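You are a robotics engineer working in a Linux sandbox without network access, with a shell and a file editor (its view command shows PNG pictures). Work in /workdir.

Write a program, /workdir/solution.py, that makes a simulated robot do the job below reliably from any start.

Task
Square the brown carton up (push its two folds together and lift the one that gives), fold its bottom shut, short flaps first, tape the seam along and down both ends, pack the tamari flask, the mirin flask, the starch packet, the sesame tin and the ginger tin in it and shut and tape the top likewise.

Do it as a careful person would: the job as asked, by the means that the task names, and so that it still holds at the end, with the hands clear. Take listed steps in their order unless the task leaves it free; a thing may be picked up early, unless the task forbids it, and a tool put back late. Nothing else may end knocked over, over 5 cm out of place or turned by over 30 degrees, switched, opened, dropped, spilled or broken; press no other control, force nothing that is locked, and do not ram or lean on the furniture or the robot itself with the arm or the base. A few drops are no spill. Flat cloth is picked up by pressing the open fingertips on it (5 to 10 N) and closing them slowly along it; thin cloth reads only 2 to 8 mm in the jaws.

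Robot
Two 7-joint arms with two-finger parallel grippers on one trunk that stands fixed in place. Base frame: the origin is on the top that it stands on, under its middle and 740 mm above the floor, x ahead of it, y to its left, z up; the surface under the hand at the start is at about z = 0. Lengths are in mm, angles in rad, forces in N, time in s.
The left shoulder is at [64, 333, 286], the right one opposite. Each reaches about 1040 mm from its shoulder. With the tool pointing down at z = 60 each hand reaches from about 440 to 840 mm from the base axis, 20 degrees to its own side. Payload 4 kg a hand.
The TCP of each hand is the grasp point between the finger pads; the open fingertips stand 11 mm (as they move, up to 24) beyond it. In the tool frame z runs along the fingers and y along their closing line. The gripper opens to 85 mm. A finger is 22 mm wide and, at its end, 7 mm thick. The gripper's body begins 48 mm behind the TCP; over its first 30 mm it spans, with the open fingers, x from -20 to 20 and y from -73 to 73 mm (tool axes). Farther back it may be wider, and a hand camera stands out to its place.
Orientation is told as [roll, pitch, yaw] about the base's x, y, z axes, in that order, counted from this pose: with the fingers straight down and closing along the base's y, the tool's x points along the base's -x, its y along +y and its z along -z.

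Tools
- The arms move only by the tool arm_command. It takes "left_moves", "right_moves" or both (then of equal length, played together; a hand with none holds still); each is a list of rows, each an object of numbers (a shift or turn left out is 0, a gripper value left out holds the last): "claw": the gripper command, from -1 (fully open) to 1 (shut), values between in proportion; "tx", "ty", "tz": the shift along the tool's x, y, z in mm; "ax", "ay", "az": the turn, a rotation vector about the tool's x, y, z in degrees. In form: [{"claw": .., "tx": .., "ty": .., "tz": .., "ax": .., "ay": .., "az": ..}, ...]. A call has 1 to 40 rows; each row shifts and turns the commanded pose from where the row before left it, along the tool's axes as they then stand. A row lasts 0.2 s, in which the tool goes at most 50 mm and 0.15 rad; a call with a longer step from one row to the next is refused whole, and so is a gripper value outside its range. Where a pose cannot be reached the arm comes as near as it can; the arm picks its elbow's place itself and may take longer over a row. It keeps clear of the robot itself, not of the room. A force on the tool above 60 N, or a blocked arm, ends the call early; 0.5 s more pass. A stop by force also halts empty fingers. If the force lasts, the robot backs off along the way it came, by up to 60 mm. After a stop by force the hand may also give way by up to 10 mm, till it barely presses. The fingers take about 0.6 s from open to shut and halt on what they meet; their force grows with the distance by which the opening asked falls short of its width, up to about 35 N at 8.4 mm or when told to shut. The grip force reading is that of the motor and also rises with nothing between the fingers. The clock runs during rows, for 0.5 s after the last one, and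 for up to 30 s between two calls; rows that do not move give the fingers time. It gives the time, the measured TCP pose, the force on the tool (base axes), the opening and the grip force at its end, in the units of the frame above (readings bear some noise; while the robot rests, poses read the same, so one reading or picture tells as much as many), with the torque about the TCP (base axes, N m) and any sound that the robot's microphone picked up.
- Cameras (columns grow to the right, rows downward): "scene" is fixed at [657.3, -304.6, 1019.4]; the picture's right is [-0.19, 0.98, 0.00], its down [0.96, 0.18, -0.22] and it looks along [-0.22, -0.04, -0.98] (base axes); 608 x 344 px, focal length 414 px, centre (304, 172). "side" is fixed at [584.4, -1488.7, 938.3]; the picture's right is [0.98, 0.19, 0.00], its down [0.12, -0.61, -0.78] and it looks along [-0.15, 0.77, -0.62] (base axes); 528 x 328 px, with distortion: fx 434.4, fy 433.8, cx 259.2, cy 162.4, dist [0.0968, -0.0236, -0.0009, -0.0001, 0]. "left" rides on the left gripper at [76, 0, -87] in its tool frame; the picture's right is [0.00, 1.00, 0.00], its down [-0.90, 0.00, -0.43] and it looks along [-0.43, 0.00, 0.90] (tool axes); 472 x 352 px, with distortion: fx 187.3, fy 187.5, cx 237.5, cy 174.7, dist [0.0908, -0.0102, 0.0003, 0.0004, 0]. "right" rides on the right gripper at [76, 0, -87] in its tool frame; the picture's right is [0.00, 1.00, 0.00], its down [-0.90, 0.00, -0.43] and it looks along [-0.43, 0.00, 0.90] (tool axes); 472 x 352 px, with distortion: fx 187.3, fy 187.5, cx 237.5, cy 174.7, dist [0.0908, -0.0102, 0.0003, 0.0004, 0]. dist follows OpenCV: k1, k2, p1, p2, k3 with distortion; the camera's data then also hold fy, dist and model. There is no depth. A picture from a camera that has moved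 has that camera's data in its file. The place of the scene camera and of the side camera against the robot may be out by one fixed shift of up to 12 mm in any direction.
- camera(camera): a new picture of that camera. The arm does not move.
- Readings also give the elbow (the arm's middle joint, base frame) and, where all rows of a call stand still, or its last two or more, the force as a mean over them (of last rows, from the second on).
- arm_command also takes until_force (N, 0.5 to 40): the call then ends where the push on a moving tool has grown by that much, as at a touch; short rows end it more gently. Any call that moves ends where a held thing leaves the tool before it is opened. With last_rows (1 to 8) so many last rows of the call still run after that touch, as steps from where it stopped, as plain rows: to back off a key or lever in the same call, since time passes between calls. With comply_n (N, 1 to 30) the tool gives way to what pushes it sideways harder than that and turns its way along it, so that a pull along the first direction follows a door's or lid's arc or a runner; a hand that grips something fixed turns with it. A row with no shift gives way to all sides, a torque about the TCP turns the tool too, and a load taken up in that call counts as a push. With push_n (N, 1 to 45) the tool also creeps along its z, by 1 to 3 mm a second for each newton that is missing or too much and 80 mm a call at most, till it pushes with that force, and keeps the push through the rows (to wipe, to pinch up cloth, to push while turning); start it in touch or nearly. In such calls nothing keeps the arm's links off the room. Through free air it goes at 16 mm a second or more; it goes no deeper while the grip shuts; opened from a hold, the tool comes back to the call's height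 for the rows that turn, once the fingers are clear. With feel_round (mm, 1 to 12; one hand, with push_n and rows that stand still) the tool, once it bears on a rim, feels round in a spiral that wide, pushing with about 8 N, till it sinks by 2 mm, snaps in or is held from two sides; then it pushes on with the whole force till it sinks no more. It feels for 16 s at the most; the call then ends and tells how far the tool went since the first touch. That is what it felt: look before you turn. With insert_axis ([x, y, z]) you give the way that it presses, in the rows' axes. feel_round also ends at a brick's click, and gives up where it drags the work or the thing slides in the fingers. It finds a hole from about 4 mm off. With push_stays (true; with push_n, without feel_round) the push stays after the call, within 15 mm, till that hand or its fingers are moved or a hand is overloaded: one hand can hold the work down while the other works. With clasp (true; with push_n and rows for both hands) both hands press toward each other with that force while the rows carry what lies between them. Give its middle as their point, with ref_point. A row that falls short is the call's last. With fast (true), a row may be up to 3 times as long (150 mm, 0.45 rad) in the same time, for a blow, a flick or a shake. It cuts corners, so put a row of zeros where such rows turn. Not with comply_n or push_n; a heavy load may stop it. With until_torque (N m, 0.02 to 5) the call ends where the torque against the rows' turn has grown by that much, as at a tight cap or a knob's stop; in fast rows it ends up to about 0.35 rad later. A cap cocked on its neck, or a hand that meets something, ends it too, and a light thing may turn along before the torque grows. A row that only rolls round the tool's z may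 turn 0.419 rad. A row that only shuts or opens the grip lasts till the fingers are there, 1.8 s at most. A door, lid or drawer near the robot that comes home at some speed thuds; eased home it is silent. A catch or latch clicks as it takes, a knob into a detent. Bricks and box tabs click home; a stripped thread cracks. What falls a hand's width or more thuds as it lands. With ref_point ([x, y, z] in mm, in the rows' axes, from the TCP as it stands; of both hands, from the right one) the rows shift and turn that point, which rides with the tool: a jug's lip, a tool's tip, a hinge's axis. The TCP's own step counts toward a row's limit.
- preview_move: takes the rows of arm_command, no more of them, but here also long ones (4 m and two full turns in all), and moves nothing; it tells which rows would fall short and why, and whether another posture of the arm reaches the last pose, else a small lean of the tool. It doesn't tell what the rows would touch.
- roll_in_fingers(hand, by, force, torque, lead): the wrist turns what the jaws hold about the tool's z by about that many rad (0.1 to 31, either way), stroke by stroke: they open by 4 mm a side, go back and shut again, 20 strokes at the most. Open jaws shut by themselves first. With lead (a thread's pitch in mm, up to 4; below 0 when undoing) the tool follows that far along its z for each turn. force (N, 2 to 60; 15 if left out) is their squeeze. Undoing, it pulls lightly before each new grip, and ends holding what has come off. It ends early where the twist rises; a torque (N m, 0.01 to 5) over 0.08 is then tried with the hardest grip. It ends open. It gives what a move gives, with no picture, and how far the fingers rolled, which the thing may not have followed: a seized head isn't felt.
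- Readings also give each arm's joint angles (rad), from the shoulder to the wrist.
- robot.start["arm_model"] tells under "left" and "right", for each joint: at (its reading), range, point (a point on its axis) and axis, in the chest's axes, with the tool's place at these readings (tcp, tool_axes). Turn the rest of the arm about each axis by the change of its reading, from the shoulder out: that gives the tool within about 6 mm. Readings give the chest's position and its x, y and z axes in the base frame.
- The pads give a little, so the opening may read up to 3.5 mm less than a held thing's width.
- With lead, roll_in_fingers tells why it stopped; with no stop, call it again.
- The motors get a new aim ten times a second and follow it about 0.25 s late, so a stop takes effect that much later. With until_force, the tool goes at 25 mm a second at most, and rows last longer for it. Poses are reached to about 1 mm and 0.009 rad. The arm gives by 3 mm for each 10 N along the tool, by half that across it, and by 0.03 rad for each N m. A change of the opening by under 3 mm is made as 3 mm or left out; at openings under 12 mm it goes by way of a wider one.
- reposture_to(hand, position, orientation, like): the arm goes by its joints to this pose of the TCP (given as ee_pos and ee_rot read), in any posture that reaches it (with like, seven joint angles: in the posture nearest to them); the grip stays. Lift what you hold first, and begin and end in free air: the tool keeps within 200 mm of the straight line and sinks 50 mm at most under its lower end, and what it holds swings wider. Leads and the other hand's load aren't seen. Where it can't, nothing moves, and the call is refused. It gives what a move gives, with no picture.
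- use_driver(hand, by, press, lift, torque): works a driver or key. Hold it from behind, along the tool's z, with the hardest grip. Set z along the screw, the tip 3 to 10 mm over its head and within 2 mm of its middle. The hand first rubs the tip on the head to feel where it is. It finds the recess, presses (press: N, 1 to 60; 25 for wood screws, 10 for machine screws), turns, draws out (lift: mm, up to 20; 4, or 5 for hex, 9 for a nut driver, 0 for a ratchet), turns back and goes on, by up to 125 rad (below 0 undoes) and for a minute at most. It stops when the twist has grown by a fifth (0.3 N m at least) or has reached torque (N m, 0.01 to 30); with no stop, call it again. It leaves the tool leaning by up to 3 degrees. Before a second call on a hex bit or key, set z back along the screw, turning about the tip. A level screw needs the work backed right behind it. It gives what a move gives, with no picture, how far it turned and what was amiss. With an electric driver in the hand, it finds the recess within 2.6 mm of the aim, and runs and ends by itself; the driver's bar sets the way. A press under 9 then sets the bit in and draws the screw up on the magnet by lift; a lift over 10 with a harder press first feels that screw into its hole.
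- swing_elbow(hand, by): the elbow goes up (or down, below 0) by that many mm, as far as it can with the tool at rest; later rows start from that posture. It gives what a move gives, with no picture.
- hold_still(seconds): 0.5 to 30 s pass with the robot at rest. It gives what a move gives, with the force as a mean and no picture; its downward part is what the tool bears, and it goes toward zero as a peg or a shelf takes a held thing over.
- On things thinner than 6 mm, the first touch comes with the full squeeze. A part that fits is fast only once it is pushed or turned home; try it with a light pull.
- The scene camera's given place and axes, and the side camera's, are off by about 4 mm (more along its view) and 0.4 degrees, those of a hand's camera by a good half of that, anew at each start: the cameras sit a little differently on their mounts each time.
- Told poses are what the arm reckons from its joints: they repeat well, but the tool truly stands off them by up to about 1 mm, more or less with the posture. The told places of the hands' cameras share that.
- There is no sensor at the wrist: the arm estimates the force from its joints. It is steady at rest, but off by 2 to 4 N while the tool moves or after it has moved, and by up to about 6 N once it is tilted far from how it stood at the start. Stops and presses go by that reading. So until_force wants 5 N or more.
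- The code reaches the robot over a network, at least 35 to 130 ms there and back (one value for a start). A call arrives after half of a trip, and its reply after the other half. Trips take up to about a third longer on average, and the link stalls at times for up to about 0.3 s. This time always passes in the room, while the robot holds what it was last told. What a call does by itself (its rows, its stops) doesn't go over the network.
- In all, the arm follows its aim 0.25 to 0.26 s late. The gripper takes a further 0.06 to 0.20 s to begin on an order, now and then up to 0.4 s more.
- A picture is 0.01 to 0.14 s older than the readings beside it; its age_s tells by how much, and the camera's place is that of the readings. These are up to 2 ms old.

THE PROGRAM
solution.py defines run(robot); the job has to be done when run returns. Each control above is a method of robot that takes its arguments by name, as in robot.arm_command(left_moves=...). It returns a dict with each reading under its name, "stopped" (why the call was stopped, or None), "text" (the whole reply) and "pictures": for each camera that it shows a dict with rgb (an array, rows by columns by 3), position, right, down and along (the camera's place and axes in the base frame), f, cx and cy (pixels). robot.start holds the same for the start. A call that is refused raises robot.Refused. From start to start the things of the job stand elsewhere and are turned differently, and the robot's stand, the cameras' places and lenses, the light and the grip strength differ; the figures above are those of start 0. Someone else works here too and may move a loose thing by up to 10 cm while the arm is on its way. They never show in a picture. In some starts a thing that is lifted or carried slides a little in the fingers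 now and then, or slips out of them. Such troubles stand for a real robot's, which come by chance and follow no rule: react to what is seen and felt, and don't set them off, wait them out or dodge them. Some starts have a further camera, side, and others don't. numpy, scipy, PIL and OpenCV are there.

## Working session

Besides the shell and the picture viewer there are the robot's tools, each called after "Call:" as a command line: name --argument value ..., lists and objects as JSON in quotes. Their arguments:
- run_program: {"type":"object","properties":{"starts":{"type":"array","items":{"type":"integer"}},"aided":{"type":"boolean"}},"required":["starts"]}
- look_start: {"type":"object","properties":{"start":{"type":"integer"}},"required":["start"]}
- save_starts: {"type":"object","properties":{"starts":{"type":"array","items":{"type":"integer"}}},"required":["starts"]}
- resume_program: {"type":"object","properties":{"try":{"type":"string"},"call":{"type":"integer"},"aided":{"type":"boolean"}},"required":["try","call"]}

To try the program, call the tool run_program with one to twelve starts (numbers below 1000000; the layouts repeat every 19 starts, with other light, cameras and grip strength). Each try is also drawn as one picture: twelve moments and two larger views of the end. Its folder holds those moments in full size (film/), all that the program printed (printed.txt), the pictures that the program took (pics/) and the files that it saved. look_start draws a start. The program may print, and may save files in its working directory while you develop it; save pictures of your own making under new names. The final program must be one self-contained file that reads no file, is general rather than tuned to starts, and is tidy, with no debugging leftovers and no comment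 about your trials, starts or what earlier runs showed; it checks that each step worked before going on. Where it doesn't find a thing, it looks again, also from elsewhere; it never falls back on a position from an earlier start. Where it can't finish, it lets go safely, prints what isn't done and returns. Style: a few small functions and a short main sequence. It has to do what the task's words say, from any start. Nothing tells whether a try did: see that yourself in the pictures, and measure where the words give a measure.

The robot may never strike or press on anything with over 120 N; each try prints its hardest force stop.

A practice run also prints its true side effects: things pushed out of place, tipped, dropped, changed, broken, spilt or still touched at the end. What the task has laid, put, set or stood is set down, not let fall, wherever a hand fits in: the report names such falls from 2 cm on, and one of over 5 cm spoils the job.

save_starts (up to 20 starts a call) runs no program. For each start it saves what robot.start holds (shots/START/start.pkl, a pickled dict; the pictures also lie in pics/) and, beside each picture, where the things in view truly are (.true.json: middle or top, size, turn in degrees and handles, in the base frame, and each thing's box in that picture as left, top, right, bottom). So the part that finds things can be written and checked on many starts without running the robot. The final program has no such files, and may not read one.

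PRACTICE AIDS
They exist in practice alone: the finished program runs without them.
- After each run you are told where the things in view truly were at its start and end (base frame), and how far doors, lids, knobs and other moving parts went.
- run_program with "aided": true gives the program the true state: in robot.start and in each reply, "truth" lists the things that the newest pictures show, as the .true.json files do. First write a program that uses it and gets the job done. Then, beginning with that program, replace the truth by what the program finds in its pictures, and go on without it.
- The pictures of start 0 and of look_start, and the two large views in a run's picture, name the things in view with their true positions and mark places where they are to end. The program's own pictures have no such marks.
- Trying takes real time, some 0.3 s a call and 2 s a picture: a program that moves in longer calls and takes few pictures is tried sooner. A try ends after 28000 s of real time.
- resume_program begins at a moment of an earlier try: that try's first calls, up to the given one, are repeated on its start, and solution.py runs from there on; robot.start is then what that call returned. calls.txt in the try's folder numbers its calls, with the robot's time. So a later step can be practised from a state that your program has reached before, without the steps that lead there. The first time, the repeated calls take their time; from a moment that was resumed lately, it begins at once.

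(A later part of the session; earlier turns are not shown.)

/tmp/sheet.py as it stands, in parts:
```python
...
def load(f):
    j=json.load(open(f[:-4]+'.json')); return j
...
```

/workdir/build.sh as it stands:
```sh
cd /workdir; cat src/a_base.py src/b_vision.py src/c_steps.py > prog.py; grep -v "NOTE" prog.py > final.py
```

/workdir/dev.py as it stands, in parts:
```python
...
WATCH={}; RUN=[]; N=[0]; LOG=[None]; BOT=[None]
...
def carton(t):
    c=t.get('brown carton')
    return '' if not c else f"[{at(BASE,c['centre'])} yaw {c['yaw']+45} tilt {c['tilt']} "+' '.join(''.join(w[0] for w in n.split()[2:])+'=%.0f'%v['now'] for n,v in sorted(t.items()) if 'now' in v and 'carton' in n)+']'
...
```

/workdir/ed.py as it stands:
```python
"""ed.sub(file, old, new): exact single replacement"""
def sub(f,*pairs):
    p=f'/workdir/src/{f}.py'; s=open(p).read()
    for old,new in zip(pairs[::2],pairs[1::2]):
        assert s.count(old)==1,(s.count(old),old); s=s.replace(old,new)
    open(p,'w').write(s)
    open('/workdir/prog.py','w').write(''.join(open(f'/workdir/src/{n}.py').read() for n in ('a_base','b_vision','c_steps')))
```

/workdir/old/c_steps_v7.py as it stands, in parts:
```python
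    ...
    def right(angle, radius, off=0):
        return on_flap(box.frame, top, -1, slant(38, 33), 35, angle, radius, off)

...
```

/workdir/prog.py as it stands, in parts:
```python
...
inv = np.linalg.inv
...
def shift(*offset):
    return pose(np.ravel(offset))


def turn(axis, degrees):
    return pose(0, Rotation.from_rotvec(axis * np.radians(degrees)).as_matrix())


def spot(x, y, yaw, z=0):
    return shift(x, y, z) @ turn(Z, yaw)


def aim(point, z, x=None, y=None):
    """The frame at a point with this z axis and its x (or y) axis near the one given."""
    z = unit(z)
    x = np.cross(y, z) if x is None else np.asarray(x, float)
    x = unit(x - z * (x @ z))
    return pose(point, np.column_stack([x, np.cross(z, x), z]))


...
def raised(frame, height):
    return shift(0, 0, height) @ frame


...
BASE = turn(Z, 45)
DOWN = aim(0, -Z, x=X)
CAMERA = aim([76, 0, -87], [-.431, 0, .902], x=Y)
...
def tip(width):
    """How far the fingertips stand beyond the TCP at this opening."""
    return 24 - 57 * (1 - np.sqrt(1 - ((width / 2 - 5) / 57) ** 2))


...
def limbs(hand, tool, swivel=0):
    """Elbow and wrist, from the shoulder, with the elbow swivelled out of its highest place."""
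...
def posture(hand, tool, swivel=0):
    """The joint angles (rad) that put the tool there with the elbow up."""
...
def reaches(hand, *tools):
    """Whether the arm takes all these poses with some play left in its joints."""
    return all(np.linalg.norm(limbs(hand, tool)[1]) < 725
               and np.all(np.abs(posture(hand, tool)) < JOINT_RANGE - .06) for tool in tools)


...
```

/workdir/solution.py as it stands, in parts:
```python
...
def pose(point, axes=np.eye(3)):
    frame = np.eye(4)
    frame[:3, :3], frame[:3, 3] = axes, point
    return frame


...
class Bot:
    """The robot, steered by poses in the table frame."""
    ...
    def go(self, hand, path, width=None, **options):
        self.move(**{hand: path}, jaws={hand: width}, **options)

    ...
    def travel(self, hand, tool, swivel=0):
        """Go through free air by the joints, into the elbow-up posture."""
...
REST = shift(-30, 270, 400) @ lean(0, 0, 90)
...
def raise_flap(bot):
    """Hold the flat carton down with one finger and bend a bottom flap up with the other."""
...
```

View /workdir/v/a.png

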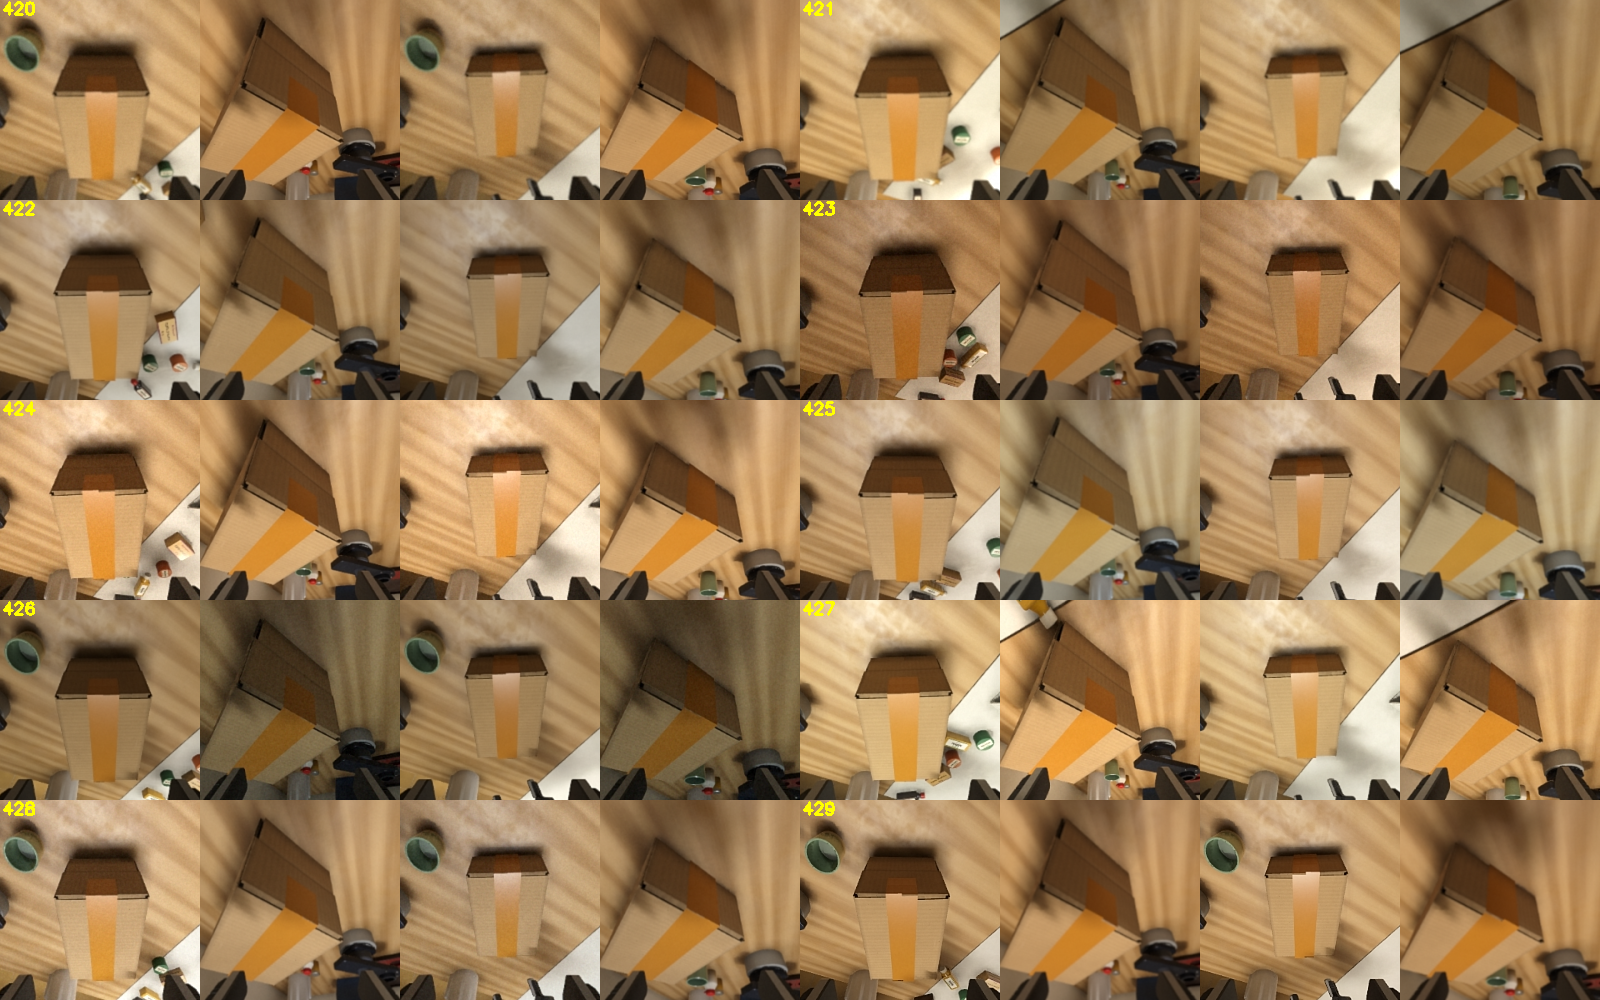

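```bash
cd /workdir; head -70 runs/107_start428/calls.txt | cut -c1-220; ls runs/107_start428/pics | head -30; cat dev.py; cat /tmp/head.py
```

```text
1 1.8 s arm_command
2 12.2 s reposture_to
3 13.0 s arm_command
4 13.7 s arm_command
5 27.2 s reposture_to
6 27.3 s camera
7 30.2 s reposture_to
8 30.2 s camera
9 35.2 s reposture_to
10 35.3 s camera
11 36.7 s arm_command
12 38.6 s arm_command
13 40.4 s arm_command
14 41.3 s arm_command
15 42.5 s arm_command
16 43.4 s arm_command
17 45.5 s arm_command
18 47.5 s arm_command
19 49.7 s arm_command
20 50.6 s arm_command
21 53.4 s reposture_to
22 53.4 s camera
23 54.8 s arm_command
24 56.8 s arm_command
25 57.7 s arm_command
26 58.6 s arm_command
27 60.2 s arm_command
28 60.9 s arm_command
29 61.9 s arm_command
30 64.1 s arm_command
31 65.9 s arm_command
32 68.2 s arm_command
33 69.1 s arm_command
34 72.0 s reposture_to
35 72.0 s camera
36 73.0 s reposture_to
37 73.0 s camera
38 74.4 s arm_command
39 77.0 s arm_command
40 77.9 s arm_command
41 78.9 s arm_command
42 80.0 s arm_command
43 81.0 s arm_command
44 83.1 s arm_command
45 84.9 s arm_command
46 87.0 s arm_command
47 88.0 s arm_command
48 90.8 s reposture_to
49 90.9 s camera
50 92.1 s arm_command
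51 94.1 s arm_command
52 95.8 s arm_command
53 97.0 s arm_command
54 98.1 s arm_command
55 99.5 s arm_command
56 102.1 s arm_command
57 103.5 s arm_command
58 106.0 s arm_command
59 106.0 s camera
60 107.5 s arm_command
61 110.9 s reposture_to
62 111.8 s arm_command
63 113.0 s arm_command
64 114.1 s arm_command
65 116.5 s arm_command
66 121.8 s reposture_to
67 124.6 s reposture_to
68 126.7 s reposture_to
69 131.8 s reposture_to
70 136.7 s reposture_to
000_left.json
000_left.png
000_right.json
000_right.png
000_scene.json
000_scene.png
000_side.json
000_side.png
008_right.json
008_right.png
010_right.json
010_right.png
013_right.json
013_right.png
028_right.json
028_right.png
044_right.json
044_right.png
046_right.json
046_right.png
061_right.json
061_right.png
074_right.json
074_right.png
099_left.json
099_left.png
100_right.json
100_right.png
143_left.json
143_left.png
"""logging, and the true state in place of chosen seeing functions"""
import sys, pickle, os, numpy as np, cv2, traceback
import prog as P
from prog import *
import util
np.set_printoptions(precision=1,suppress=True,linewidth=250)
WATCH={}; RUN=[]; N=[0]; LOG=[None]; BOT=[None]
Bot.force=lambda s,h: BASE[:3,:3]@s.state[h+'_force']
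def log(*a):
    print(*a,file=LOG[0],flush=True)
def where():
    f=[l for l in traceback.extract_stack() if l.filename.endswith('prog.py') and l.name not in ('call','move','go','grip','grip_both','travel','look','run','<listcomp>','feel','close_on_flap','roll','follow','reposture','find_carton','<lambda>')]
    return f'{f[-1].name}:{f[-1].lineno}' if f else ''
def xyy(F): return None if F is None else np.array([F[0,3],F[1,3],np.degrees(np.arctan2(F[1,0],F[0,0]))])
def tframe(t,name):
    if name=='carton':
        c=t.get('brown carton inside')
        return c and BASE@spot(*c['top'][:2],c['yaw'])@shift(70,42,0)
    c=t.get('red tape gun' if name=='tape gun' else name)
    return c and BASE@spot(*c['centre'][:2],c['yaw'])
def merged(views):
    t={}
    for v in views: t.update(v.truth)
    return t
def tbox(t,box):
    expected,top,flaps=box[:3]
    c=t.get('brown carton inside')
    if not c: return None
    y0=xyy(expected)[2]; F=spot(*at(BASE,c['top'])[:2],y0+(c['yaw']+45-y0+90)%180-90); a=list(flaps); known=[0]*4
    for n,v in t.items():
        if n.endswith('flap'):
            p=at(inv(F)@BASE,v['pivot'])
            if p[2]>top-20: i=(0 if p[0]>0 else 1) if abs(p[0])>80 else (2 if p[1]>0 else 3); a[i]=v['now']; known[i]=1
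    b=box._replace(frame=F,flaps=tuple(a)); tbox.known=known; return b
def rough_gun(p):
    im=util.rect(p,inv(BASE),850,1300,-250,250,res=2,z=54).astype(float); b,g,r=im.transpose(2,0,1)
    m=((r>1.45*g)&(abs(g-b)<.22*r)&(r>90)).astype(np.uint8); d=cv2.distanceTransform(m,cv2.DIST_L2,3); i,j=np.unravel_index(d.argmax(),d.shape)
    return spot(850+2*j+10,250-2*i-38,90)
def t_search_table(views,names):
    t=merged(views); o={n:tframe(t,n) for n in names}
    if 'tape gun' in names and o['tape gun'] is None: o['tape gun']=rough_gun(views[0].picture)
    return {n:f for n,f in o.items() if f is not None}
def t_locate(views,name,*a): return tframe(merged(views),name)
def t_locate_held_gun(view,expected):
    t=view.truth.get('red tape gun')
    if not t: return None
    tool=expected@GUN_GRASP; return tool@inv(t_gun_grasp(view,tool))
def t_locate_box(views,expected): return tbox(merged(views),expected)
def gun_hand(x,z,a): return shift(x,-17,z)@turn(Y,-a)@DOWN
def t_gun_grasp(view,tool):
    t=view.truth.get('red tape gun')
    if not t: return GUN_GRASP
    c,k=at(inv(tool)@BASE,[t['centre'],t['handles'][0]]); d=c-k; a=np.degrees(np.arctan2(d[2],d[0])); e=-at(gun_hand(0,0,a),c); return gun_hand(e[0],e[2]+29,a)
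def t_is_taped(*a): return True
def t_is_inside(*a): return True
def brief(r):
    if isinstance(r,dict): return {k:brief(v) for k,v in r.items()}
    if isinstance(r,Box): return f'{xyy(r.frame)} {np.round(r.flaps)}'
    if isinstance(r,np.ndarray) and r.shape==(4,4): return f'{xyy(r)}' if abs(r[2,2]-1)<1e-6 else f'{r[:3,3]} a{np.degrees(np.arctan2(r[0,2],-r[2,2])):.1f}'
    return r
def carton(t):
    c=t.get('brown carton')
    return '' if not c else f"[{at(BASE,c['centre'])} yaw {c['yaw']+45} tilt {c['tilt']} "+' '.join(''.join(w[0] for w in n.split()[2:])+'=%.0f'%v['now'] for n,v in sorted(t.items()) if 'now' in v and 'carton' in n)+']'
def t_slide_in_jaws(view,look,tool,grasp):
    t=view.truth.get(BOT[0].carrying)
    return t and at(inv(tool)@BASE,t['centre'])-at(inv(grasp),[0,0,look.size[2]/2])
SEE=('locate','locate_box','locate_held_gun','is_taped','slide_in_jaws')
def plain(a):
    if isinstance(a,P.View): return dict(picture=a.picture,truth=a.truth,camera=a.name,hands=a.hands,mount=a.mount)
    if isinstance(a,Box): return dict(box=tuple(a))
    if isinstance(a,Look): return BOT[0].carrying
    return [plain(x) for x in a] if isinstance(a,list) else a
def install(truthful=SEE):
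    if hasattr(P,'_orig'): return
    P._orig=1; LOG[0]=open('log.txt','w'); os.makedirs('see',exist_ok=True)
    call=Bot.call
    def logged(s,control,**k):
        BOT[0]=s; w=where()
        try: r=call(s,control,**k)
        except Trouble as e: log(w,'TROUBLE',e); raise
        hs=[h for h in HANDS if h+'_moves' in k or k.get('hand')==h]; st=s.state; N[0]+=1
        log(f"#{N[0]} {st['t']:.0f}s {w}",*[f"{h[0].upper()}{s.tool(h)[:3,3].round()} e{gap(s.tool(h),s.goal[h])[0]*(control=='arm_command'):.0f} F{s.force(h)} w{s.width(h):.1f}" for h in hs],*[l for l in st['text'].split('\n') if l.startswith('heard')],r or '')
        if r: print(f"#{N[0]}",w,r)
        if w.split(':')[0] in WATCH and control=='arm_command':
            v=s.look(WATCH[w.split(':')[0]]); cv2.imwrite(f'w{N[0]-1:03d}.png',v.picture['rgb'][:,:,::-1]); log('        ',carton(v.truth))
        pickle.dump({k:v for k,v in st.items() if k!='pictures'},open('end.state','wb'))
        return r
    Bot.call=logged
    def look(s,camera):
        r=s.robot.camera(camera=camera); N[0]+=1; hs=[(s.tool(h),s.width(h)) for h in HANDS]; v=P.View(r['pictures'][camera],hs,s.mounts.get(camera,0)); v.hands=hs; v.mount=s.mounts.get(camera,0)
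        v.picture=r['pictures'][camera]; v.truth={t['name']:t for t in r.get('truth',[])}; v.name=camera; v.jaws=s.width(camera) if camera in HANDS else None; return v
    Bot.look=look
    init=Bot.__init__
    def init2(s,robot):
        if RUN:
            real=P.mount_error,P.View; P.mount_error=P.View=lambda *a:0; robot.start['pictures']={L:0,R:0,**robot.start.get('pictures',{})}
            init(s,robot); P.mount_error,P.View=real; s.mounts=pickle.load(open(f'/workdir/runs/{RUN[0]}/mounts.pkl','rb'))
        else: init(s,robot); log('   mounts',*s.mounts.values(),np.round(P.NOTE[-2:],2)*100)
        pickle.dump(s.mounts,open('mounts.pkl','wb'))
    Bot.__init__=init2
    def wrap(name):
        own=getattr(P,name,None); true=globals()['t_'+name]
        def f(*a):
            pre=a[:1] if name=='locate' else (); a=a[len(pre):]
            w=where(); views=a[0] if isinstance(a[0],list) else [a[0]]; t=merged(views)
            r=true(*a) if name in truthful else own(*pre,*a)
            pickle.dump(dict(fn=name,where=w,args=[plain(x) for x in a],result=plain(r)),open(f'see/{N[0]:03d}_{name}.pkl','wb'))
            T=true(*a) if t else None; note='q%.2f'%np.ravel(P.NOTE[-1])[0] if name not in truthful and hasattr(P,'NOTE') else ''
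            if name=='locate_held_gun': tool=a[1]@GUN_GRASP; o=[g is not None and brief(inv(g)@tool) for g in (r,T)]
            elif name=='locate_box': o=[brief(r),T and r and f'err {xyy(inv(T.frame)@r.frame)} {np.round(np.subtract(r.flaps,T.flaps)*tbox.known)}',carton(t)]
            elif name=='locate': o=[a[1],(P.NOTE[-1][1:]*100).round() if len(P.NOTE[-1])>2 else '',t.get(a[1],{}).get('tilt',''),brief(r),T is not None and r is not None and f'err {xyy(inv(T)@r)}',carton(t) if a[1]=='carton' else '']
            elif name=='slide_in_jaws': o=[BOT[0].carrying,r,np.array(P.NOTE[-1][1:]),'true',T]
            else: o=[np.round(np.multiply(P.NOTE[-3:],100)),r,carton(t)]
            log(f'   #{N[0]} {w} {name}',note,*o)
            if w.startswith('is_packed') and name=='locate': F=BOT[0].box.frame; log('      ',[(n[:3],at(inv(F)@BASE,t[n]['centre']).round().tolist(),t[n].get('tilt')) for n in GOODS if n in t and np.abs(at(inv(F)@BASE,t[n]['centre'])).max()<110])
            return r
        setattr(P,name,f)
    for n in SEE: wrap(n)
    gained=P.has_gained; cont=P.contents; last=[None]
    def cont2(view,box): last[0]=view; return cont(view,box)
    def gained2(a,b):
        r=gained(a,b); t=last[0].truth; F=BOT[0].box.frame
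        log(f'   #{N[0]} {where()} gained {P.NOTE[-1]:.2f}',[(n[:3],at(inv(F)@BASE,t[n]['centre']).round().astype(int).tolist(),t[n].get('tilt')) for n in GOODS if n in t and np.abs(at(inv(F)@BASE,t[n]['centre'])).max()<110]); return r
    P.has_gained,P.contents=gained2,cont2
    def chk(good,complaint):
        if not good: log('TROUBLE',where(),complaint); raise Trouble(complaint)
    P.check=chk
def go(robot,main=None,truthful=()):
    install(truthful)
    try: (main or P.run)(robot); print('done')
    except Trouble as e: w=[f'{l.name}:{l.lineno}' for l in traceback.extract_tb(e.__traceback__) if l.filename.endswith('prog.py')]; print('TROUBLE',e,w); log('TROUBLE',e,w)

def inject(plan):
    """plan: {thing: path length after which the jaws let it go}"""
    inner=Bot.call
    def drop(s):
        name=s.carrying; del plan[name]; log('DROP',name,where(),s.tool(R)[:3,3].round()); print('DROP',name,where(),s.tool(R)[:3,3].round())
        inner(s,'arm_command',right_moves=[dict(claw=-1.),{},{},{}]); inner(s,'arm_command',right_moves=[dict(claw=1.)])
        s.goal.update({h:s.tool(h) for h in HANDS}); return 'stopped in row 1 (right hand): the held thing left the tool'
    def call(s,control,**k):
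        n=s.carrying
        if n in plan and s.tool(R)[2,3]>30 and not any(l.name=='roll' for l in traceback.extract_stack()) and 'push_n' not in k and 'until_force' not in k:
            if control=='arm_command' and 'right_moves' in k and 'left_moves' not in k:
                for i,r in enumerate(k['right_moves']):
                    plan[n]-=np.linalg.norm([r['tx'],r['ty'],r['tz']])
                    if plan[n]<0: inner(s,control,**{**k,'right_moves':k['right_moves'][:i+1]}); return drop(s)
            if control=='reposture_to' and k['hand']==R:
                T=BASE@pose(k['position'],Rotation.from_euler('xyz',k['orientation']).as_matrix())@turn(Y,180); d=gap(s.tool(R),T)[0]
                if plan[n]<d:
                    G=blend(s.tool(R),T,plan[n]/d); t=inv(BASE)@G@turn(Y,180)
                    inner(s,control,hand=R,position=t[:3,3].tolist(),orientation=Rotation.from_matrix(t[:3,:3]).as_euler('xyz').tolist(),like=posture(R,G).tolist()); return drop(s)
                r=inner(s,control,**k); plan[n]-=d; return r
        return inner(s,control,**k)
    Bot.call=call
import sys; sys.path.insert(0,'/workdir')
import dev, prog as P, numpy as np, cv2
from prog import *
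def state(bot,tag,cam='right',save=False):
    v=bot.look(cam); t=v.truth; T=dev.tbox(t,bot.box); B=bot.box.frame
    g=t.get('red tape gun'); s=''
    if g and T:
        c,k=at(inv(T.frame)@BASE,[g['centre'],g['handles'][0]]); d=c-k; a=np.degrees(np.arctan2(-d[2],d[0]))+9.8
        r=c-bot.box.top*Z+142*np.array([cos(a),0,-sin(a)])-50.5*np.array([sin(a),0,cos(a)]); s=f'r{r.round()} a{a:.0f}'
    print(tag,'box',T and dev.xyy(inv(B)@T.frame)[:2].round(),s,'FR',(bot.force(R)@B[:3,:3]+3*Z)[::2].round(),'FL',(bot.force(L)@B[:3,:3])[::2].round(),f'w{bot.width(R):.0f}',*[l[7:] for l in bot.state['text'].split('\n') if l.startswith('heard')])
    if save: cv2.imwrite(f'x_{tag}.png',v.picture['rgb'][:,:,::-1])
```

```bash
cd /workdir; grep -l "flap slid off" runs/*/printed.txt | tail -30; echo; grep -l "flap is not between" runs/*/printed.txt | tail -20; echo; cat runs/{09[5-9],10[0-7]}_*/printed.txt | grep "Trying again" | cut -c1-90 | sort | uniq -c | sort -rn | head -40
```

```text
runs/067_start120/printed.txt
runs/067_start122/printed.txt
runs/067_start127/printed.txt
runs/067_start129/printed.txt
runs/081_start236/printed.txt
runs/083_start241/printed.txt
runs/091_start391/printed.txt
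runs/106_start414/printed.txt
runs/107_start428/printed.txt

runs/054_start11/printed.txt
runs/054_start3/printed.txt
runs/062_start11/printed.txt
runs/063_start11/printed.txt
runs/063_start3/printed.txt
runs/075_start196/printed.txt
runs/107_start424/printed.txt

     37 Trying again: cannot find the overturned gun.
     13 Trying again: stopped in row 1 (right hand): the held thing left the tool.
     10 Trying again: out of reach.
      9 Trying again: the right arm finds no way.
      4 Trying again: the flap slid off the finger.
      4 Trying again: cannot find the ginger tin.
      3 Trying again: the fingers met something on the way to the sesame tin.
      3 Trying again: stopped in row 5 (right hand): the held thing left the tool; the commanded p
      3 Trying again: stopped (right hand): the held thing left the tool; the commanded pose is no
      2 Trying again: the tape gun slipped in the fingers.
      2 Trying again: the left arm finds no way.
      1 Trying again: the tape does not hold the seam.
      1 Trying again: the sesame tin is not between the fingers.
      1 Trying again: the ginger tin is not in the carton.
      1 Trying again: the flap is not between the fingers.
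      1 Trying again: the fingers met something on the way to the starch packet.
      1 Trying again: stopped in row 8 (right hand): the held thing left the tool; the commanded p
      1 Trying again: stopped in row 2 (right hand): the held thing left the tool; the commanded p
      1 Trying again: cannot find the tape gun.
```

```bash
cd /workdir; python - <<'E'
import cv2,numpy as np
r='runs/107_start428/pics/'
t=[cv2.resize(cv2.imread(r+n+'_right.png'),None,fx=1.1,fy=1.1) for n in ('013','028','044','046','061','074')]
cv2.imwrite('v/a.png',np.vstack([np.hstack(t[:3]),np.hstack(t[3:])]))
E
grep -n "raise_flap" runs/106_start414/log.txt | head -40
```

```text
4:#3 14s raise_flap:802 R[638. -99. 336.] e0 F[-0.1  0.1 -0.1] w85.2 
11:#11 38s raise_flap:804 R[ 959. -126.   34.] e1 F[-1.3  0.9 -0.4] w85.2 
12:#12 41s raise_flap:805 R[ 931. -111.   23.] e1 F[0.7 0.1 0.2] w85.2 
13:#13 42s raise_flap:806 R[ 932. -111.   18.] e4 F[-0.8  0.1  6.1] w85.5 
14:#14 43s raise_flap:807 R[ 934. -112.   21.] e7 F[ 0.1 -0.8  7.5] w79.2 
15:#15 44s raise_flap:808 R[ 933. -106.   31.] e7 F[-0.8 -2.2  8.4] w79.5 
16:#16 46s raise_flap:809 R[ 932. -101.   30.] e8 F[-1.6  3.8  7.5] w64.8 
17:#17 48s raise_flap:810 R[927. -81.  50.] e9 F[-4.2 -3.7 11.3] w62.0 
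18:TROUBLE raise_flap:811 the flap slid off the finger
21:#20 53s raise_flap:802 R[868. -69. 190.] e9 F[-1.7 -0.1  2.1] w84.8 
26:#25 58s raise_flap:804 R[ 955. -110.   36.] e2 F[-1.2  0.9  2.3] w85.2 
27:#26 60s raise_flap:805 R[926. -95.  23.] e1 F[ 0.4 -0.1 -1.3] w84.8 
28:#27 62s raise_flap:806 R[926. -95.  18.] e4 F[-0.2  0.5  5.9] w85.5 
29:#28 62s raise_flap:807 R[928. -97.  21.] e7 F[ 0.5 -0.4  6.8] w80.0 
30:#29 64s raise_flap:808 R[927. -91.  31.] e8 F[-1.1 -1.4  9.5] w80.0 
31:#30 65s raise_flap:809 R[929. -94.  35.] e12 F[-0.6 -4.  15. ] w66.8 
32:#31 67s raise_flap:810 R[922. -64.  52.] e11 F[-0.6 -1.5 15.9] w65.2 
33:#32 68s raise_flap:812 R[920. -70.  57.] e1 F[-2.8  0.4  2.7] w85.2 
34:#33 72s raise_flap:814 R[926. -94. 169.] e1 F[-1.3  0.8  0.8] w85.2 
```

View /workdir/v/a.png

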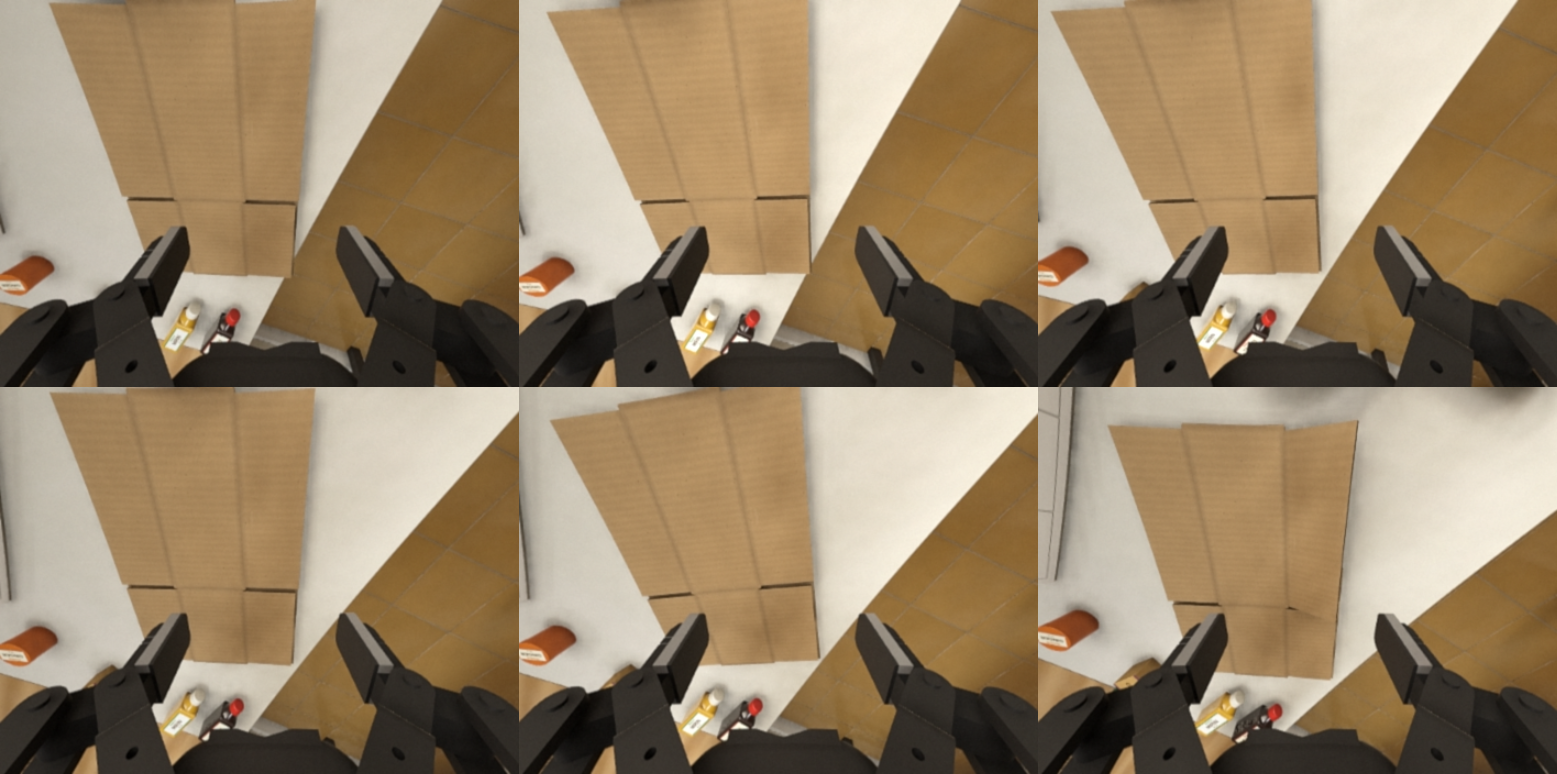

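```bash
cd /workdir; cat whole.py; cat > /tmp/t1.py <<'E'
def main(robot):
    bot=Bot(robot); dev.WATCH['raise_flap']='right'
    bot.go(L, pose([240, 220, 380], bot.goal[L][:3, :3]))
    bot.travel(L, REST)
    try: P.raise_flap(bot)
    except Trouble as e: print(e)
def run(robot): dev.go(robot,main)
E
cat /tmp/head.py /tmp/t1.py > solution.py
```

```text
import sys; sys.path.insert(0,'/workdir')
import dev
def run(robot):
    dev.go(robot)
```

Call:
run_program --starts '[428]' --aided true

```text
start 428: the program ran to its end; ended at 49 s after 27 calls; force stops 0; side effects: carton back is still touched; picture: runs/108_start428/film.png
truly, at the start (base frame, mm): brown carton middle [509.0, -678.0, 2.0], turned -26.0 degrees; tamari flask middle [309.0, -577.0, 17.0], turned -56.0 degrees; brown carton inside top [491.0, -716.0, 74.0], turned -26.0 degrees; mirin flask middle [348.0, -518.0, 17.0], turned -56.0 degrees; starch packet middle [427.0, -421.0, 18.0], turned -163.0 degrees; sesame tin middle [391.0, -340.0, 19.0], turned 136.0 degrees; ginger tin middle [553.0, -364.0, 20.0], turned 65.0 degrees; brown carton left top flap middle [517.0, -593.0, 8.0], turned to 0.0 degrees (shut 90.0, open 0.0); brown carton front top flap middle [546.0, -602.0, 2.0], turned to 0.0 degrees (shut 90.0, open 0.0); brown carton left wall middle [482.0, -665.0, 8.0], turned to 2.0 degrees (shut 90.0, open 0.0); brown carton left bottom flap middle [448.0, -737.0, 8.0], turned to 0.0 degrees (shut 90.0, open 0.0); brown carton front bottom flap middle [473.0, -754.0, 2.0], turned to 0.0 degrees (shut 90.0, open 0.0); brown carton back top flap middle [672.0, -663.0, 11.0], turned to 0.0 degrees (shut 90.0, open 0.0)
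truly, at the end (base frame, mm): tamari flask middle [309.0, -577.0, 17.0], turned -56.0 degrees; brown carton inside top [497.0, -722.0, 74.0], turned -24.0 degrees; mirin flask middle [348.0, -518.0, 17.0], turned -56.0 degrees; starch packet middle [427.0, -421.0, 18.0], turned -163.0 degrees; sesame tin middle [391.0, -340.0, 19.0], turned 136.0 degrees; ginger tin middle [553.0, -364.0, 20.0], turned 65.0 degrees; brown carton back wall middle [642.0, -740.0, 10.0], turned to 178.0 degrees (shut 90.0, open 0.0); brown carton back bottom flap middle [607.0, -817.0, 10.0], turned to 0.4 degrees (shut 90.0, open 0.0); brown carton front bottom flap middle [480.0, -760.0, 2.0], turned to 0.1 degrees (shut 90.0, open 0.0); brown carton back top flap middle [676.0, -664.0, 10.0], turned to 0.0 degrees (shut 90.0, open 0.0); brown carton left wall middle [486.0, -671.0, 8.0], turned to 2.0 degrees (shut 90.0, open 0.0); brown carton left bottom flap middle [454.0, -744.0, 8.0], turned to 0.0 degrees (shut 90.0, open 0.0); brown carton front top flap middle [548.0, -607.0, 2.0], turned to 0.0 degrees (shut 90.0, open 0.0); brown carton left top flap middle [519.0, -598.0, 8.0], turned to 0.0 degrees (shut 90.0, open 0.0); red tape gun middle [800.0, -801.0, 29.0], turned 51.0 degrees; carton leaflet middle [839.0, -445.0, 133.0], turned -43.0 degrees
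truly, parts that move: brown carton left top flap turns from 90 (shut) to 0 (open) degrees: 0 at the start, 0 to 0 on the way, 0 at the end; brown carton front top flap turns from 90 (shut) to 0 (open) degrees: 0 at the start, 0 to 0 on the way, 0 at the end; brown carton left wall turns from 90 (shut) to 0 (open) degrees: 2 at the start, 2 to 2 on the way, 2 at the end; brown carton left bottom flap turns from 90 (shut) to 0 (open) degrees: 0 at the start, 0 to 0 on the way, 0 at the end; brown carton front bottom flap turns from 90 (shut) to 0 (open) degrees: 0 at the start, 0 to 0.1 on the way, 0.1 at the end; brown carton back top flap turns from 90 (shut) to 0 (open) degrees: 0 at the start, 0 to 0 on the way, 0 at the end; brown carton back wall turns from 90 (shut) to 0 (open) degrees: 178 at the start, 178 to 178 on the way, 178 at the end; brown carton back bottom flap turns from 90 (shut) to 0 (open) degrees: 0 at the start, 0 to 0.7 on the way, 0.4 at the end
#20 raise_flap:808 stopped in row 3 (right hand): the held thing left the tool; the commanded pose is now the measured one
the flap slid off the finger
done
```

```bash
cd /workdir; cat runs/108_start428/log.txt | cut -c1-200; ls runs/108_start428; python - <<'E'
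import cv2,numpy as np,glob
t=[cv2.imread(f)[100:,60:420] for f in sorted(glob.glob('runs/108_start428/w*.png'))][1:9]
t+= [t[0]*0]*(8-len(t))
t=[cv2.resize(x,None,fx=1.1,fy=1.1) for x in t]
cv2.imwrite('v/a.png',np.vstack([np.hstack(t[:4]),np.hstack(t[4:])]))
E
```

```text
   mounts [ 2.5  2.3 -3.8] [-1.2 -0.3 -0.6] [85. 80.]
#1 2s  L[239. 220. 380.] e1 F[ 0.1 -0.6 -0.7] w85.3 
#2 12s  L[-30. 270. 400.] e0 F[-0.4 -1.8  0.2] w85.3 
#3 13s raise_flap:802 R[602. -20. 281.] e0 F[-0.3 -0.1  0. ] w85.3 
         [[ 839.3 -119.5    2. ] yaw 19.0 tilt 0 btf=0 fbf=0 ftf=0 lbf=0 ltf=0 lw=2]
#5 14s survey:675 R[602. -20. 281.] e0 F[-0.2 -0.2 -0.2] w85.3 
#6 28s survey:680 R[ 703. -173.  363.] e0 F[-1.7 -1.  -1.5] w85.3 
#8 30s survey:680 R[845. -92. 367.] e0 F[-0.6 -0.8  0.2] w85.3 
   #9 survey:683 locate q0.48 carton   [904.8 -95.9  19. ] err [-0.9  1.   0. ] 
#10 36s close_in:698 R[ 957. -168.  166.] e0 F[-0.3 -0.7  0.6] w85.3 
   #11 close_in:699 locate q0.27 carton   [906.7 -96.6  18.7] err [ 0.6 -0.3 -0.3] 
#12 38s raise_flap:804 R[ 968. -169.   35.] e1 F[-0.2 -0.6  0.4] w85.3 
         
#14 40s raise_flap:805 R[ 962. -150.   24.] e2 F[ 0.3 -1.7  3.2] w85.7 
         
#16 42s raise_flap:806 R[ 964. -153.   21.] e8 F[ 0.4 -3.4  9.2] w86.4 
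         
#18 43s raise_flap:807 R[ 965. -154.   22.] e9 F[ 1.  -5.4  8.6] w79.2 
         
#20 44s raise_flap:808 R[ 983. -135.   27.] e0 F[-0.8 -1.8  3.2] w77.9 stopped in row 3 (right hand): the held thing left the tool; the commanded pose is now the measured one
         
#22 45s raise_flap:808 R[ 984. -134.   26.] e4 F[-1.9  0.6  5.1] w78.9 
         
#24 46s raise_flap:809 R[ 984. -133.   27.] e5 F[-0.1  0.9  6.2] w64.3 
         
#26 48s raise_flap:810 R[ 952. -122.   48.] e7 F[-3.5 -5.6 12.3] w62.6 
         
TROUBLE raise_flap:811 the flap slid off the finger
calls.txt
end.state
film
film.png
log.txt
mounts.pkl
pics
printed.txt
see
solution.py
w003.png
w012.png
w014.png
w016.png
w018.png
w020.png
w022.png
w024.png
w026.png
```

View /workdir/v/a.png

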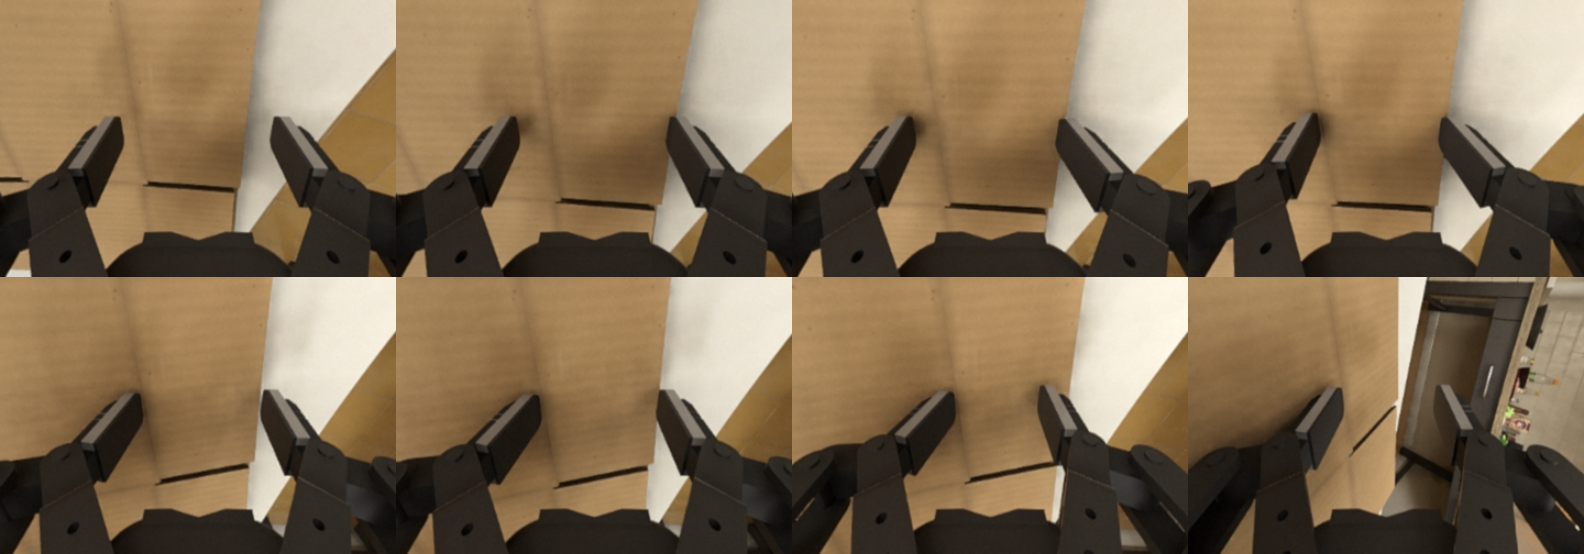

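```bash
cd /workdir; python - <<'E'
from prog import *
import glob,json,re,pickle
np.set_printoptions(precision=2,suppress=True,linewidth=200)
def tool(flat,x,roll,width=85,press=0,y=-25):
    hand = aim([0, -width / 2, tip(width)], -Z, x=X)
    return flat @ shift(x, y, 13 - press) @ turn(X, -roll) @ hand
for flat in (spot(906.7,-96.6,18.7),):
  for x in (60,35,10,-10):
    print(x,reaches(R, raised(tool(flat,x, -5), 60), tool(flat,x, 55)))
    for roll in (-5,0,5,10,20,55):
        t=tool(flat,x,roll); print('   ',roll,t[:3,3].round(),np.linalg.norm(limbs(R,t)[1]).round(),posture(R,t))
s=pickle.load(open('runs/108_start428/end.state','rb')); print(s['right_joint angles'])
for f in sorted(glob.glob('runs/108_start428/pics/*right.json'))[3:]:
    j=json.load(open(f)); F=BASE@pose(j['position'],np.column_stack([j[a] for a in ('right','down','along')]))@inv(CAMERA)
    print(f[-14:],F[:3,3].round(1),Rotation.from_matrix((inv(flat)@F@inv(DOWN))[:3,:3]).as_euler('ZYX',degrees=True))
E
```

```text
60 False
    -5 [ 985. -142.   19.] 720.0 [-0.75  1.34  0.    0.42 -0.08  1.42  0.31]
    0 [ 985. -141.   23.] 713.0 [-0.72  1.29  0.    0.5  -0.    1.35  0.26]
    5 [ 985. -140.   27.] 706.0 [-0.68  1.26 -0.    0.57  0.09  1.29  0.19]
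    10 [ 984. -139.   30.] 701.0 [-0.64  1.24 -0.    0.62  0.18  1.26  0.12]
    20 [ 983. -136.   37.] 693.0 [-0.56  1.22 -0.    0.69  0.37  1.22 -0.03]
    55 [ 977. -116.   54.] 697.0 [-0.32  1.37 -0.    0.65  0.96  1.42 -0.45]
35 True
    -5 [ 962. -150.   19.] 696.0 [-0.76  1.23 -0.    0.66 -0.09  1.28  0.33]
    0 [ 961. -149.   23.] 689.0 [-0.72  1.2   0.    0.73 -0.    1.22  0.27]
    5 [ 961. -148.   27.] 682.0 [-0.69  1.17  0.    0.78  0.09  1.18  0.19]
    10 [ 961. -147.   30.] 676.0 [-0.64  1.15 -0.    0.82  0.19  1.15  0.11]
    20 [ 960. -144.   37.] 668.0 [-0.56  1.14  0.    0.87  0.39  1.12 -0.07]
    55 [ 953. -124.   54.] 673.0 [-0.31  1.3   0.    0.84  0.98  1.36 -0.55]
10 True
    -5 [ 938. -158.   19.] 672.0 [-0.77  1.15  0.    0.84 -0.09  1.17  0.35]
    0 [ 938. -157.   23.] 665.0 [-0.73  1.12 -0.    0.9   0.    1.12  0.28]
    5 [ 937. -156.   27.] 658.0 [-0.69  1.1   0.    0.94  0.1   1.08  0.19]
    10 [ 937. -155.   30.] 652.0 [-0.65  1.08  0.    0.97  0.2   1.06  0.1 ]
    20 [ 936. -152.   37.] 643.0 [-0.57  1.07 -0.    1.03  0.41  1.04 -0.1 ]
    55 [ 929. -132.   54.] 648.0 [-0.3   1.24 -0.    1.    0.99  1.31 -0.63]
-10 True
    -5 [ 919. -164.   19.] 653.0 [-0.78  1.1   0.    0.97 -0.09  1.11  0.37]
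    0 [ 919. -164.   23.] 645.0 [-0.74  1.07  0.    1.01 -0.    1.06  0.28]
    5 [ 919. -163.   27.] 638.0 [-0.7   1.05  0.    1.05  0.1   1.02  0.19]
    10 [ 918. -161.   30.] 632.0 [-0.66  1.04 -0.    1.09  0.2   0.99  0.09]
    20 [ 917. -158.   37.] 623.0 [-0.57  1.03 -0.    1.13  0.42  0.98 -0.13]
    55 [ 910. -139.   54.] 628.0 [-0.3   1.19 -0.    1.11  1.    1.28 -0.7 ]
[-0.105, 1.358, 0.59, 0.845, 0.415, 1.201, -0.356]
011_right.json [844.5 -91.8 365.9] [ 70.5  -14.19   3.13]
014_right.json [ 956.4 -167.7  165. ] [ 0.07 -0.04  4.97]
016_right.json [ 967.5 -168.4   34.2] [ 0.14 -0.08  4.96]
018_right.json [ 962.  -149.3   23.2] [ 0.22 -0.24  4.7 ]
021_right.json [ 963.3 -153.2   20.1] [ 0.06 -0.39  4.11]
023_right.json [ 963.9 -153.8   20.8] [-0.07 -0.39  4.17]
025_right.json [ 982.9 -134.8   26.7] [-0.05 -0.01 -9.12]
027_right.json [ 983.5 -133.3   25.1] [ 0.3  -0.14 -9.84]
029_right.json [ 983.8 -132.3   26.5] [ 0.19 -0.46 -9.85]
032_right.json [ 951.9 -121.4   47.3] [ -0.13  -0.3  -56.  ]
```

```bash
cd /workdir; for r in 081_start236 083_start241 091_start391; do echo $r; grep "raise_flap" runs/$r/log.txt | grep -v locate | head -10 | tail -8| cut -c1-110; done
cat > e_tmp.py <<'E'
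from ed import sub
sub('c_steps','''    def straddle(flat, roll, width, press, y=-25):
        """The hand rolled about its holding fingertip, which stands at y on the carton."""
        def tool(x, roll):
            hand = aim([0, -width / 2, tip(width)], -Z, x=X)
            return flat @ shift(x, y, 13 - press) @ turn(X, -roll) @ hand

        reached = (x for x in (60, 35, 10) if reaches(R, raised(tool(x, -5), 60), tool(x, 55)))
        return tool(next(reached, -10), roll)
''','''    def tool(flat, x, roll, width=85, press=0, y=-25):
        """The hand rolled about its holding fingertip, which stands at x and y on the carton."""
        return flat @ shift(x, y, 13 - press) @ turn(X, -roll) @ aim([0, -width / 2, tip(width)], -Z, x=X)

    def straddle(flat, *stance):
        reached = (x for x in (60, 35, 10) if reaches(R, raised(tool(flat, x, -5), 60), tool(flat, x, 55)))
        return tool(flat, next(reached, -10), *stance)
''')
E
python e_tmp.py; sh build.sh; head -70 runs/107_start424/calls.txt | tr '\n' ';' | cut -c1-1800; ls runs/107_start424/pics | head -30 | tr '\n' ' '
```

```text
081_start236
#12 40s raise_flap:745 R[ 977. -153.   23.] e1 F[ 0.5  0.8 -0.4] w85.2 
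#13 41s raise_flap:746 R[ 977. -153.   18.] e4 F[-0.6 -1.2  4.5] w85.2 
#14 42s raise_flap:747 R[ 978. -154.   20.] e6 F[ 0.8 -2.   5.6] w79.2 
#15 44s raise_flap:748 R[ 976. -144.   31.] e0 F[ 2.3 -0.1  0. ] w77.2 stopped in row 3 (right hand): the held
#16 45s raise_flap:748 R[ 975. -142.   28.] e7 F[-0.9  4.2  6. ] w78.4 
#17 46s raise_flap:749 R[ 976. -143.   27.] e5 F[-0.4  1.1  3.8] w64.8 
#18 48s raise_flap:750 R[ 969. -124.   49.] e8 F[-1.5 -2.3 10.9] w62.0 
TROUBLE raise_flap:751 the flap slid off the finger
083_start241
091_start391
#12 41s raise_flap:754 R[ 911. -152.   23.] e1 F[-0.4 -2.2  1.1] w85.2 
#13 42s raise_flap:755 R[ 911. -152.   18.] e4 F[-2.1 -1.5  5.6] w85.7 
#14 44s raise_flap:756 R[ 914. -152.   22.] e8 F[-0.7 -2.3  9.4] w77.3 
#15 46s raise_flap:757 R[ 912. -143.   30.] e0 F[-0.6 -1.6  3.5] w78.5 stopped in row 3 (right hand): the held
#16 47s raise_flap:757 R[ 913. -142.   28.] e7 F[-0.1  1.9  8.6] w79.2 
#17 48s raise_flap:758 R[ 913. -143.   27.] e5 F[-0.2  1.8  6.8] w64.1 
#18 50s raise_flap:759 R[ 913. -122.   50.] e9 F[-2.7 -5.1 14. ] w61.7 
TROUBLE raise_flap:760 the flap slid off the finger
1 2.2 s arm_command;2 13.9 s reposture_to;3 14.7 s arm_command;4 15.5 s arm_command;5 28.5 s reposture_to;6 28.5 s camera;7 31.5 s reposture_to;8 31.5 s camera;9 34.6 s reposture_to;10 34.6 s camera;11 36.0 s arm_command;12 38.0 s arm_command;13 39.0 s arm_command;14 40.0 s arm_command;15 41.7 s arm_command;16 42.8 s arm_command;17 45.0 s arm_command;18 46.4 s arm_command;19 49.7 s arm_command;20 49.8 s camera;21 51.6 s arm_command;22 54.0 s reposture_to;23 55.0 s arm_command;24 56.2 s arm_command;25 57.6 s arm_command;26 59.4 s arm_command;27 61.6 s arm_command;28 62.9 s arm_command;29 65.3 s reposture_to;30 65.3 s camera;31 66.5 s reposture_to;32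 66.5 s camera;33 67.8 s arm_command;34 69.8 s arm_command;35 70.8 s arm_command;36 71.8 s arm_command;37 73.5 s arm_command;38 74.7 s arm_command;39 77.6 s arm_command;40 78.3 s arm_command;41 79.7 s arm_command;42 82.3 s arm_command;43 82.4 s camera;44 83.4 s arm_command;45 86.1 s reposture_to;46 87.0 s arm_command;47 88.2 s arm_command;48 89.6 s arm_command;49 91.6 s arm_command;50 98.8 s reposture_to;51 101.3 s reposture_to;52 103.7 s reposture_to;53 112.0 s reposture_to;54 115.2 s arm_command;55 116.5 s arm_command;56 118.7 s arm_command;57 119.9 s arm_command;58 128.7 s reposture_to;59 129.5 s arm_command;60 131.3 s reposture_to;61 131.4 s camera;62 131.5 s camera;63 133.8 s arm_command;64 143.3 s reposture_to;65 156.2 s reposture_to;66 157.4 s arm_command;67 161.8 s arm_command;68 168.8 s arm_command;69 172.4 s arm_command;70 173.5 s arm_command;
000_left.json 000_left.png 000_right.json 000_right.png 000_scene.json 000_scene.png 000_side.json 000_side.png 008_right.json 008_right.png 010_right.json 010_right.png 013_right.json 013_right.png 025_right.json 025_right.png 038_right.json 038_right.png 040_right.json 040_right.png 053_right.json 053_right.png 077_left.json 077_left.png 078_right.json 078_right.png 121_left.json 121_left.png 122_right.json 122_right.png grep: runs/083_start241/log.txt: No such file or directory
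```

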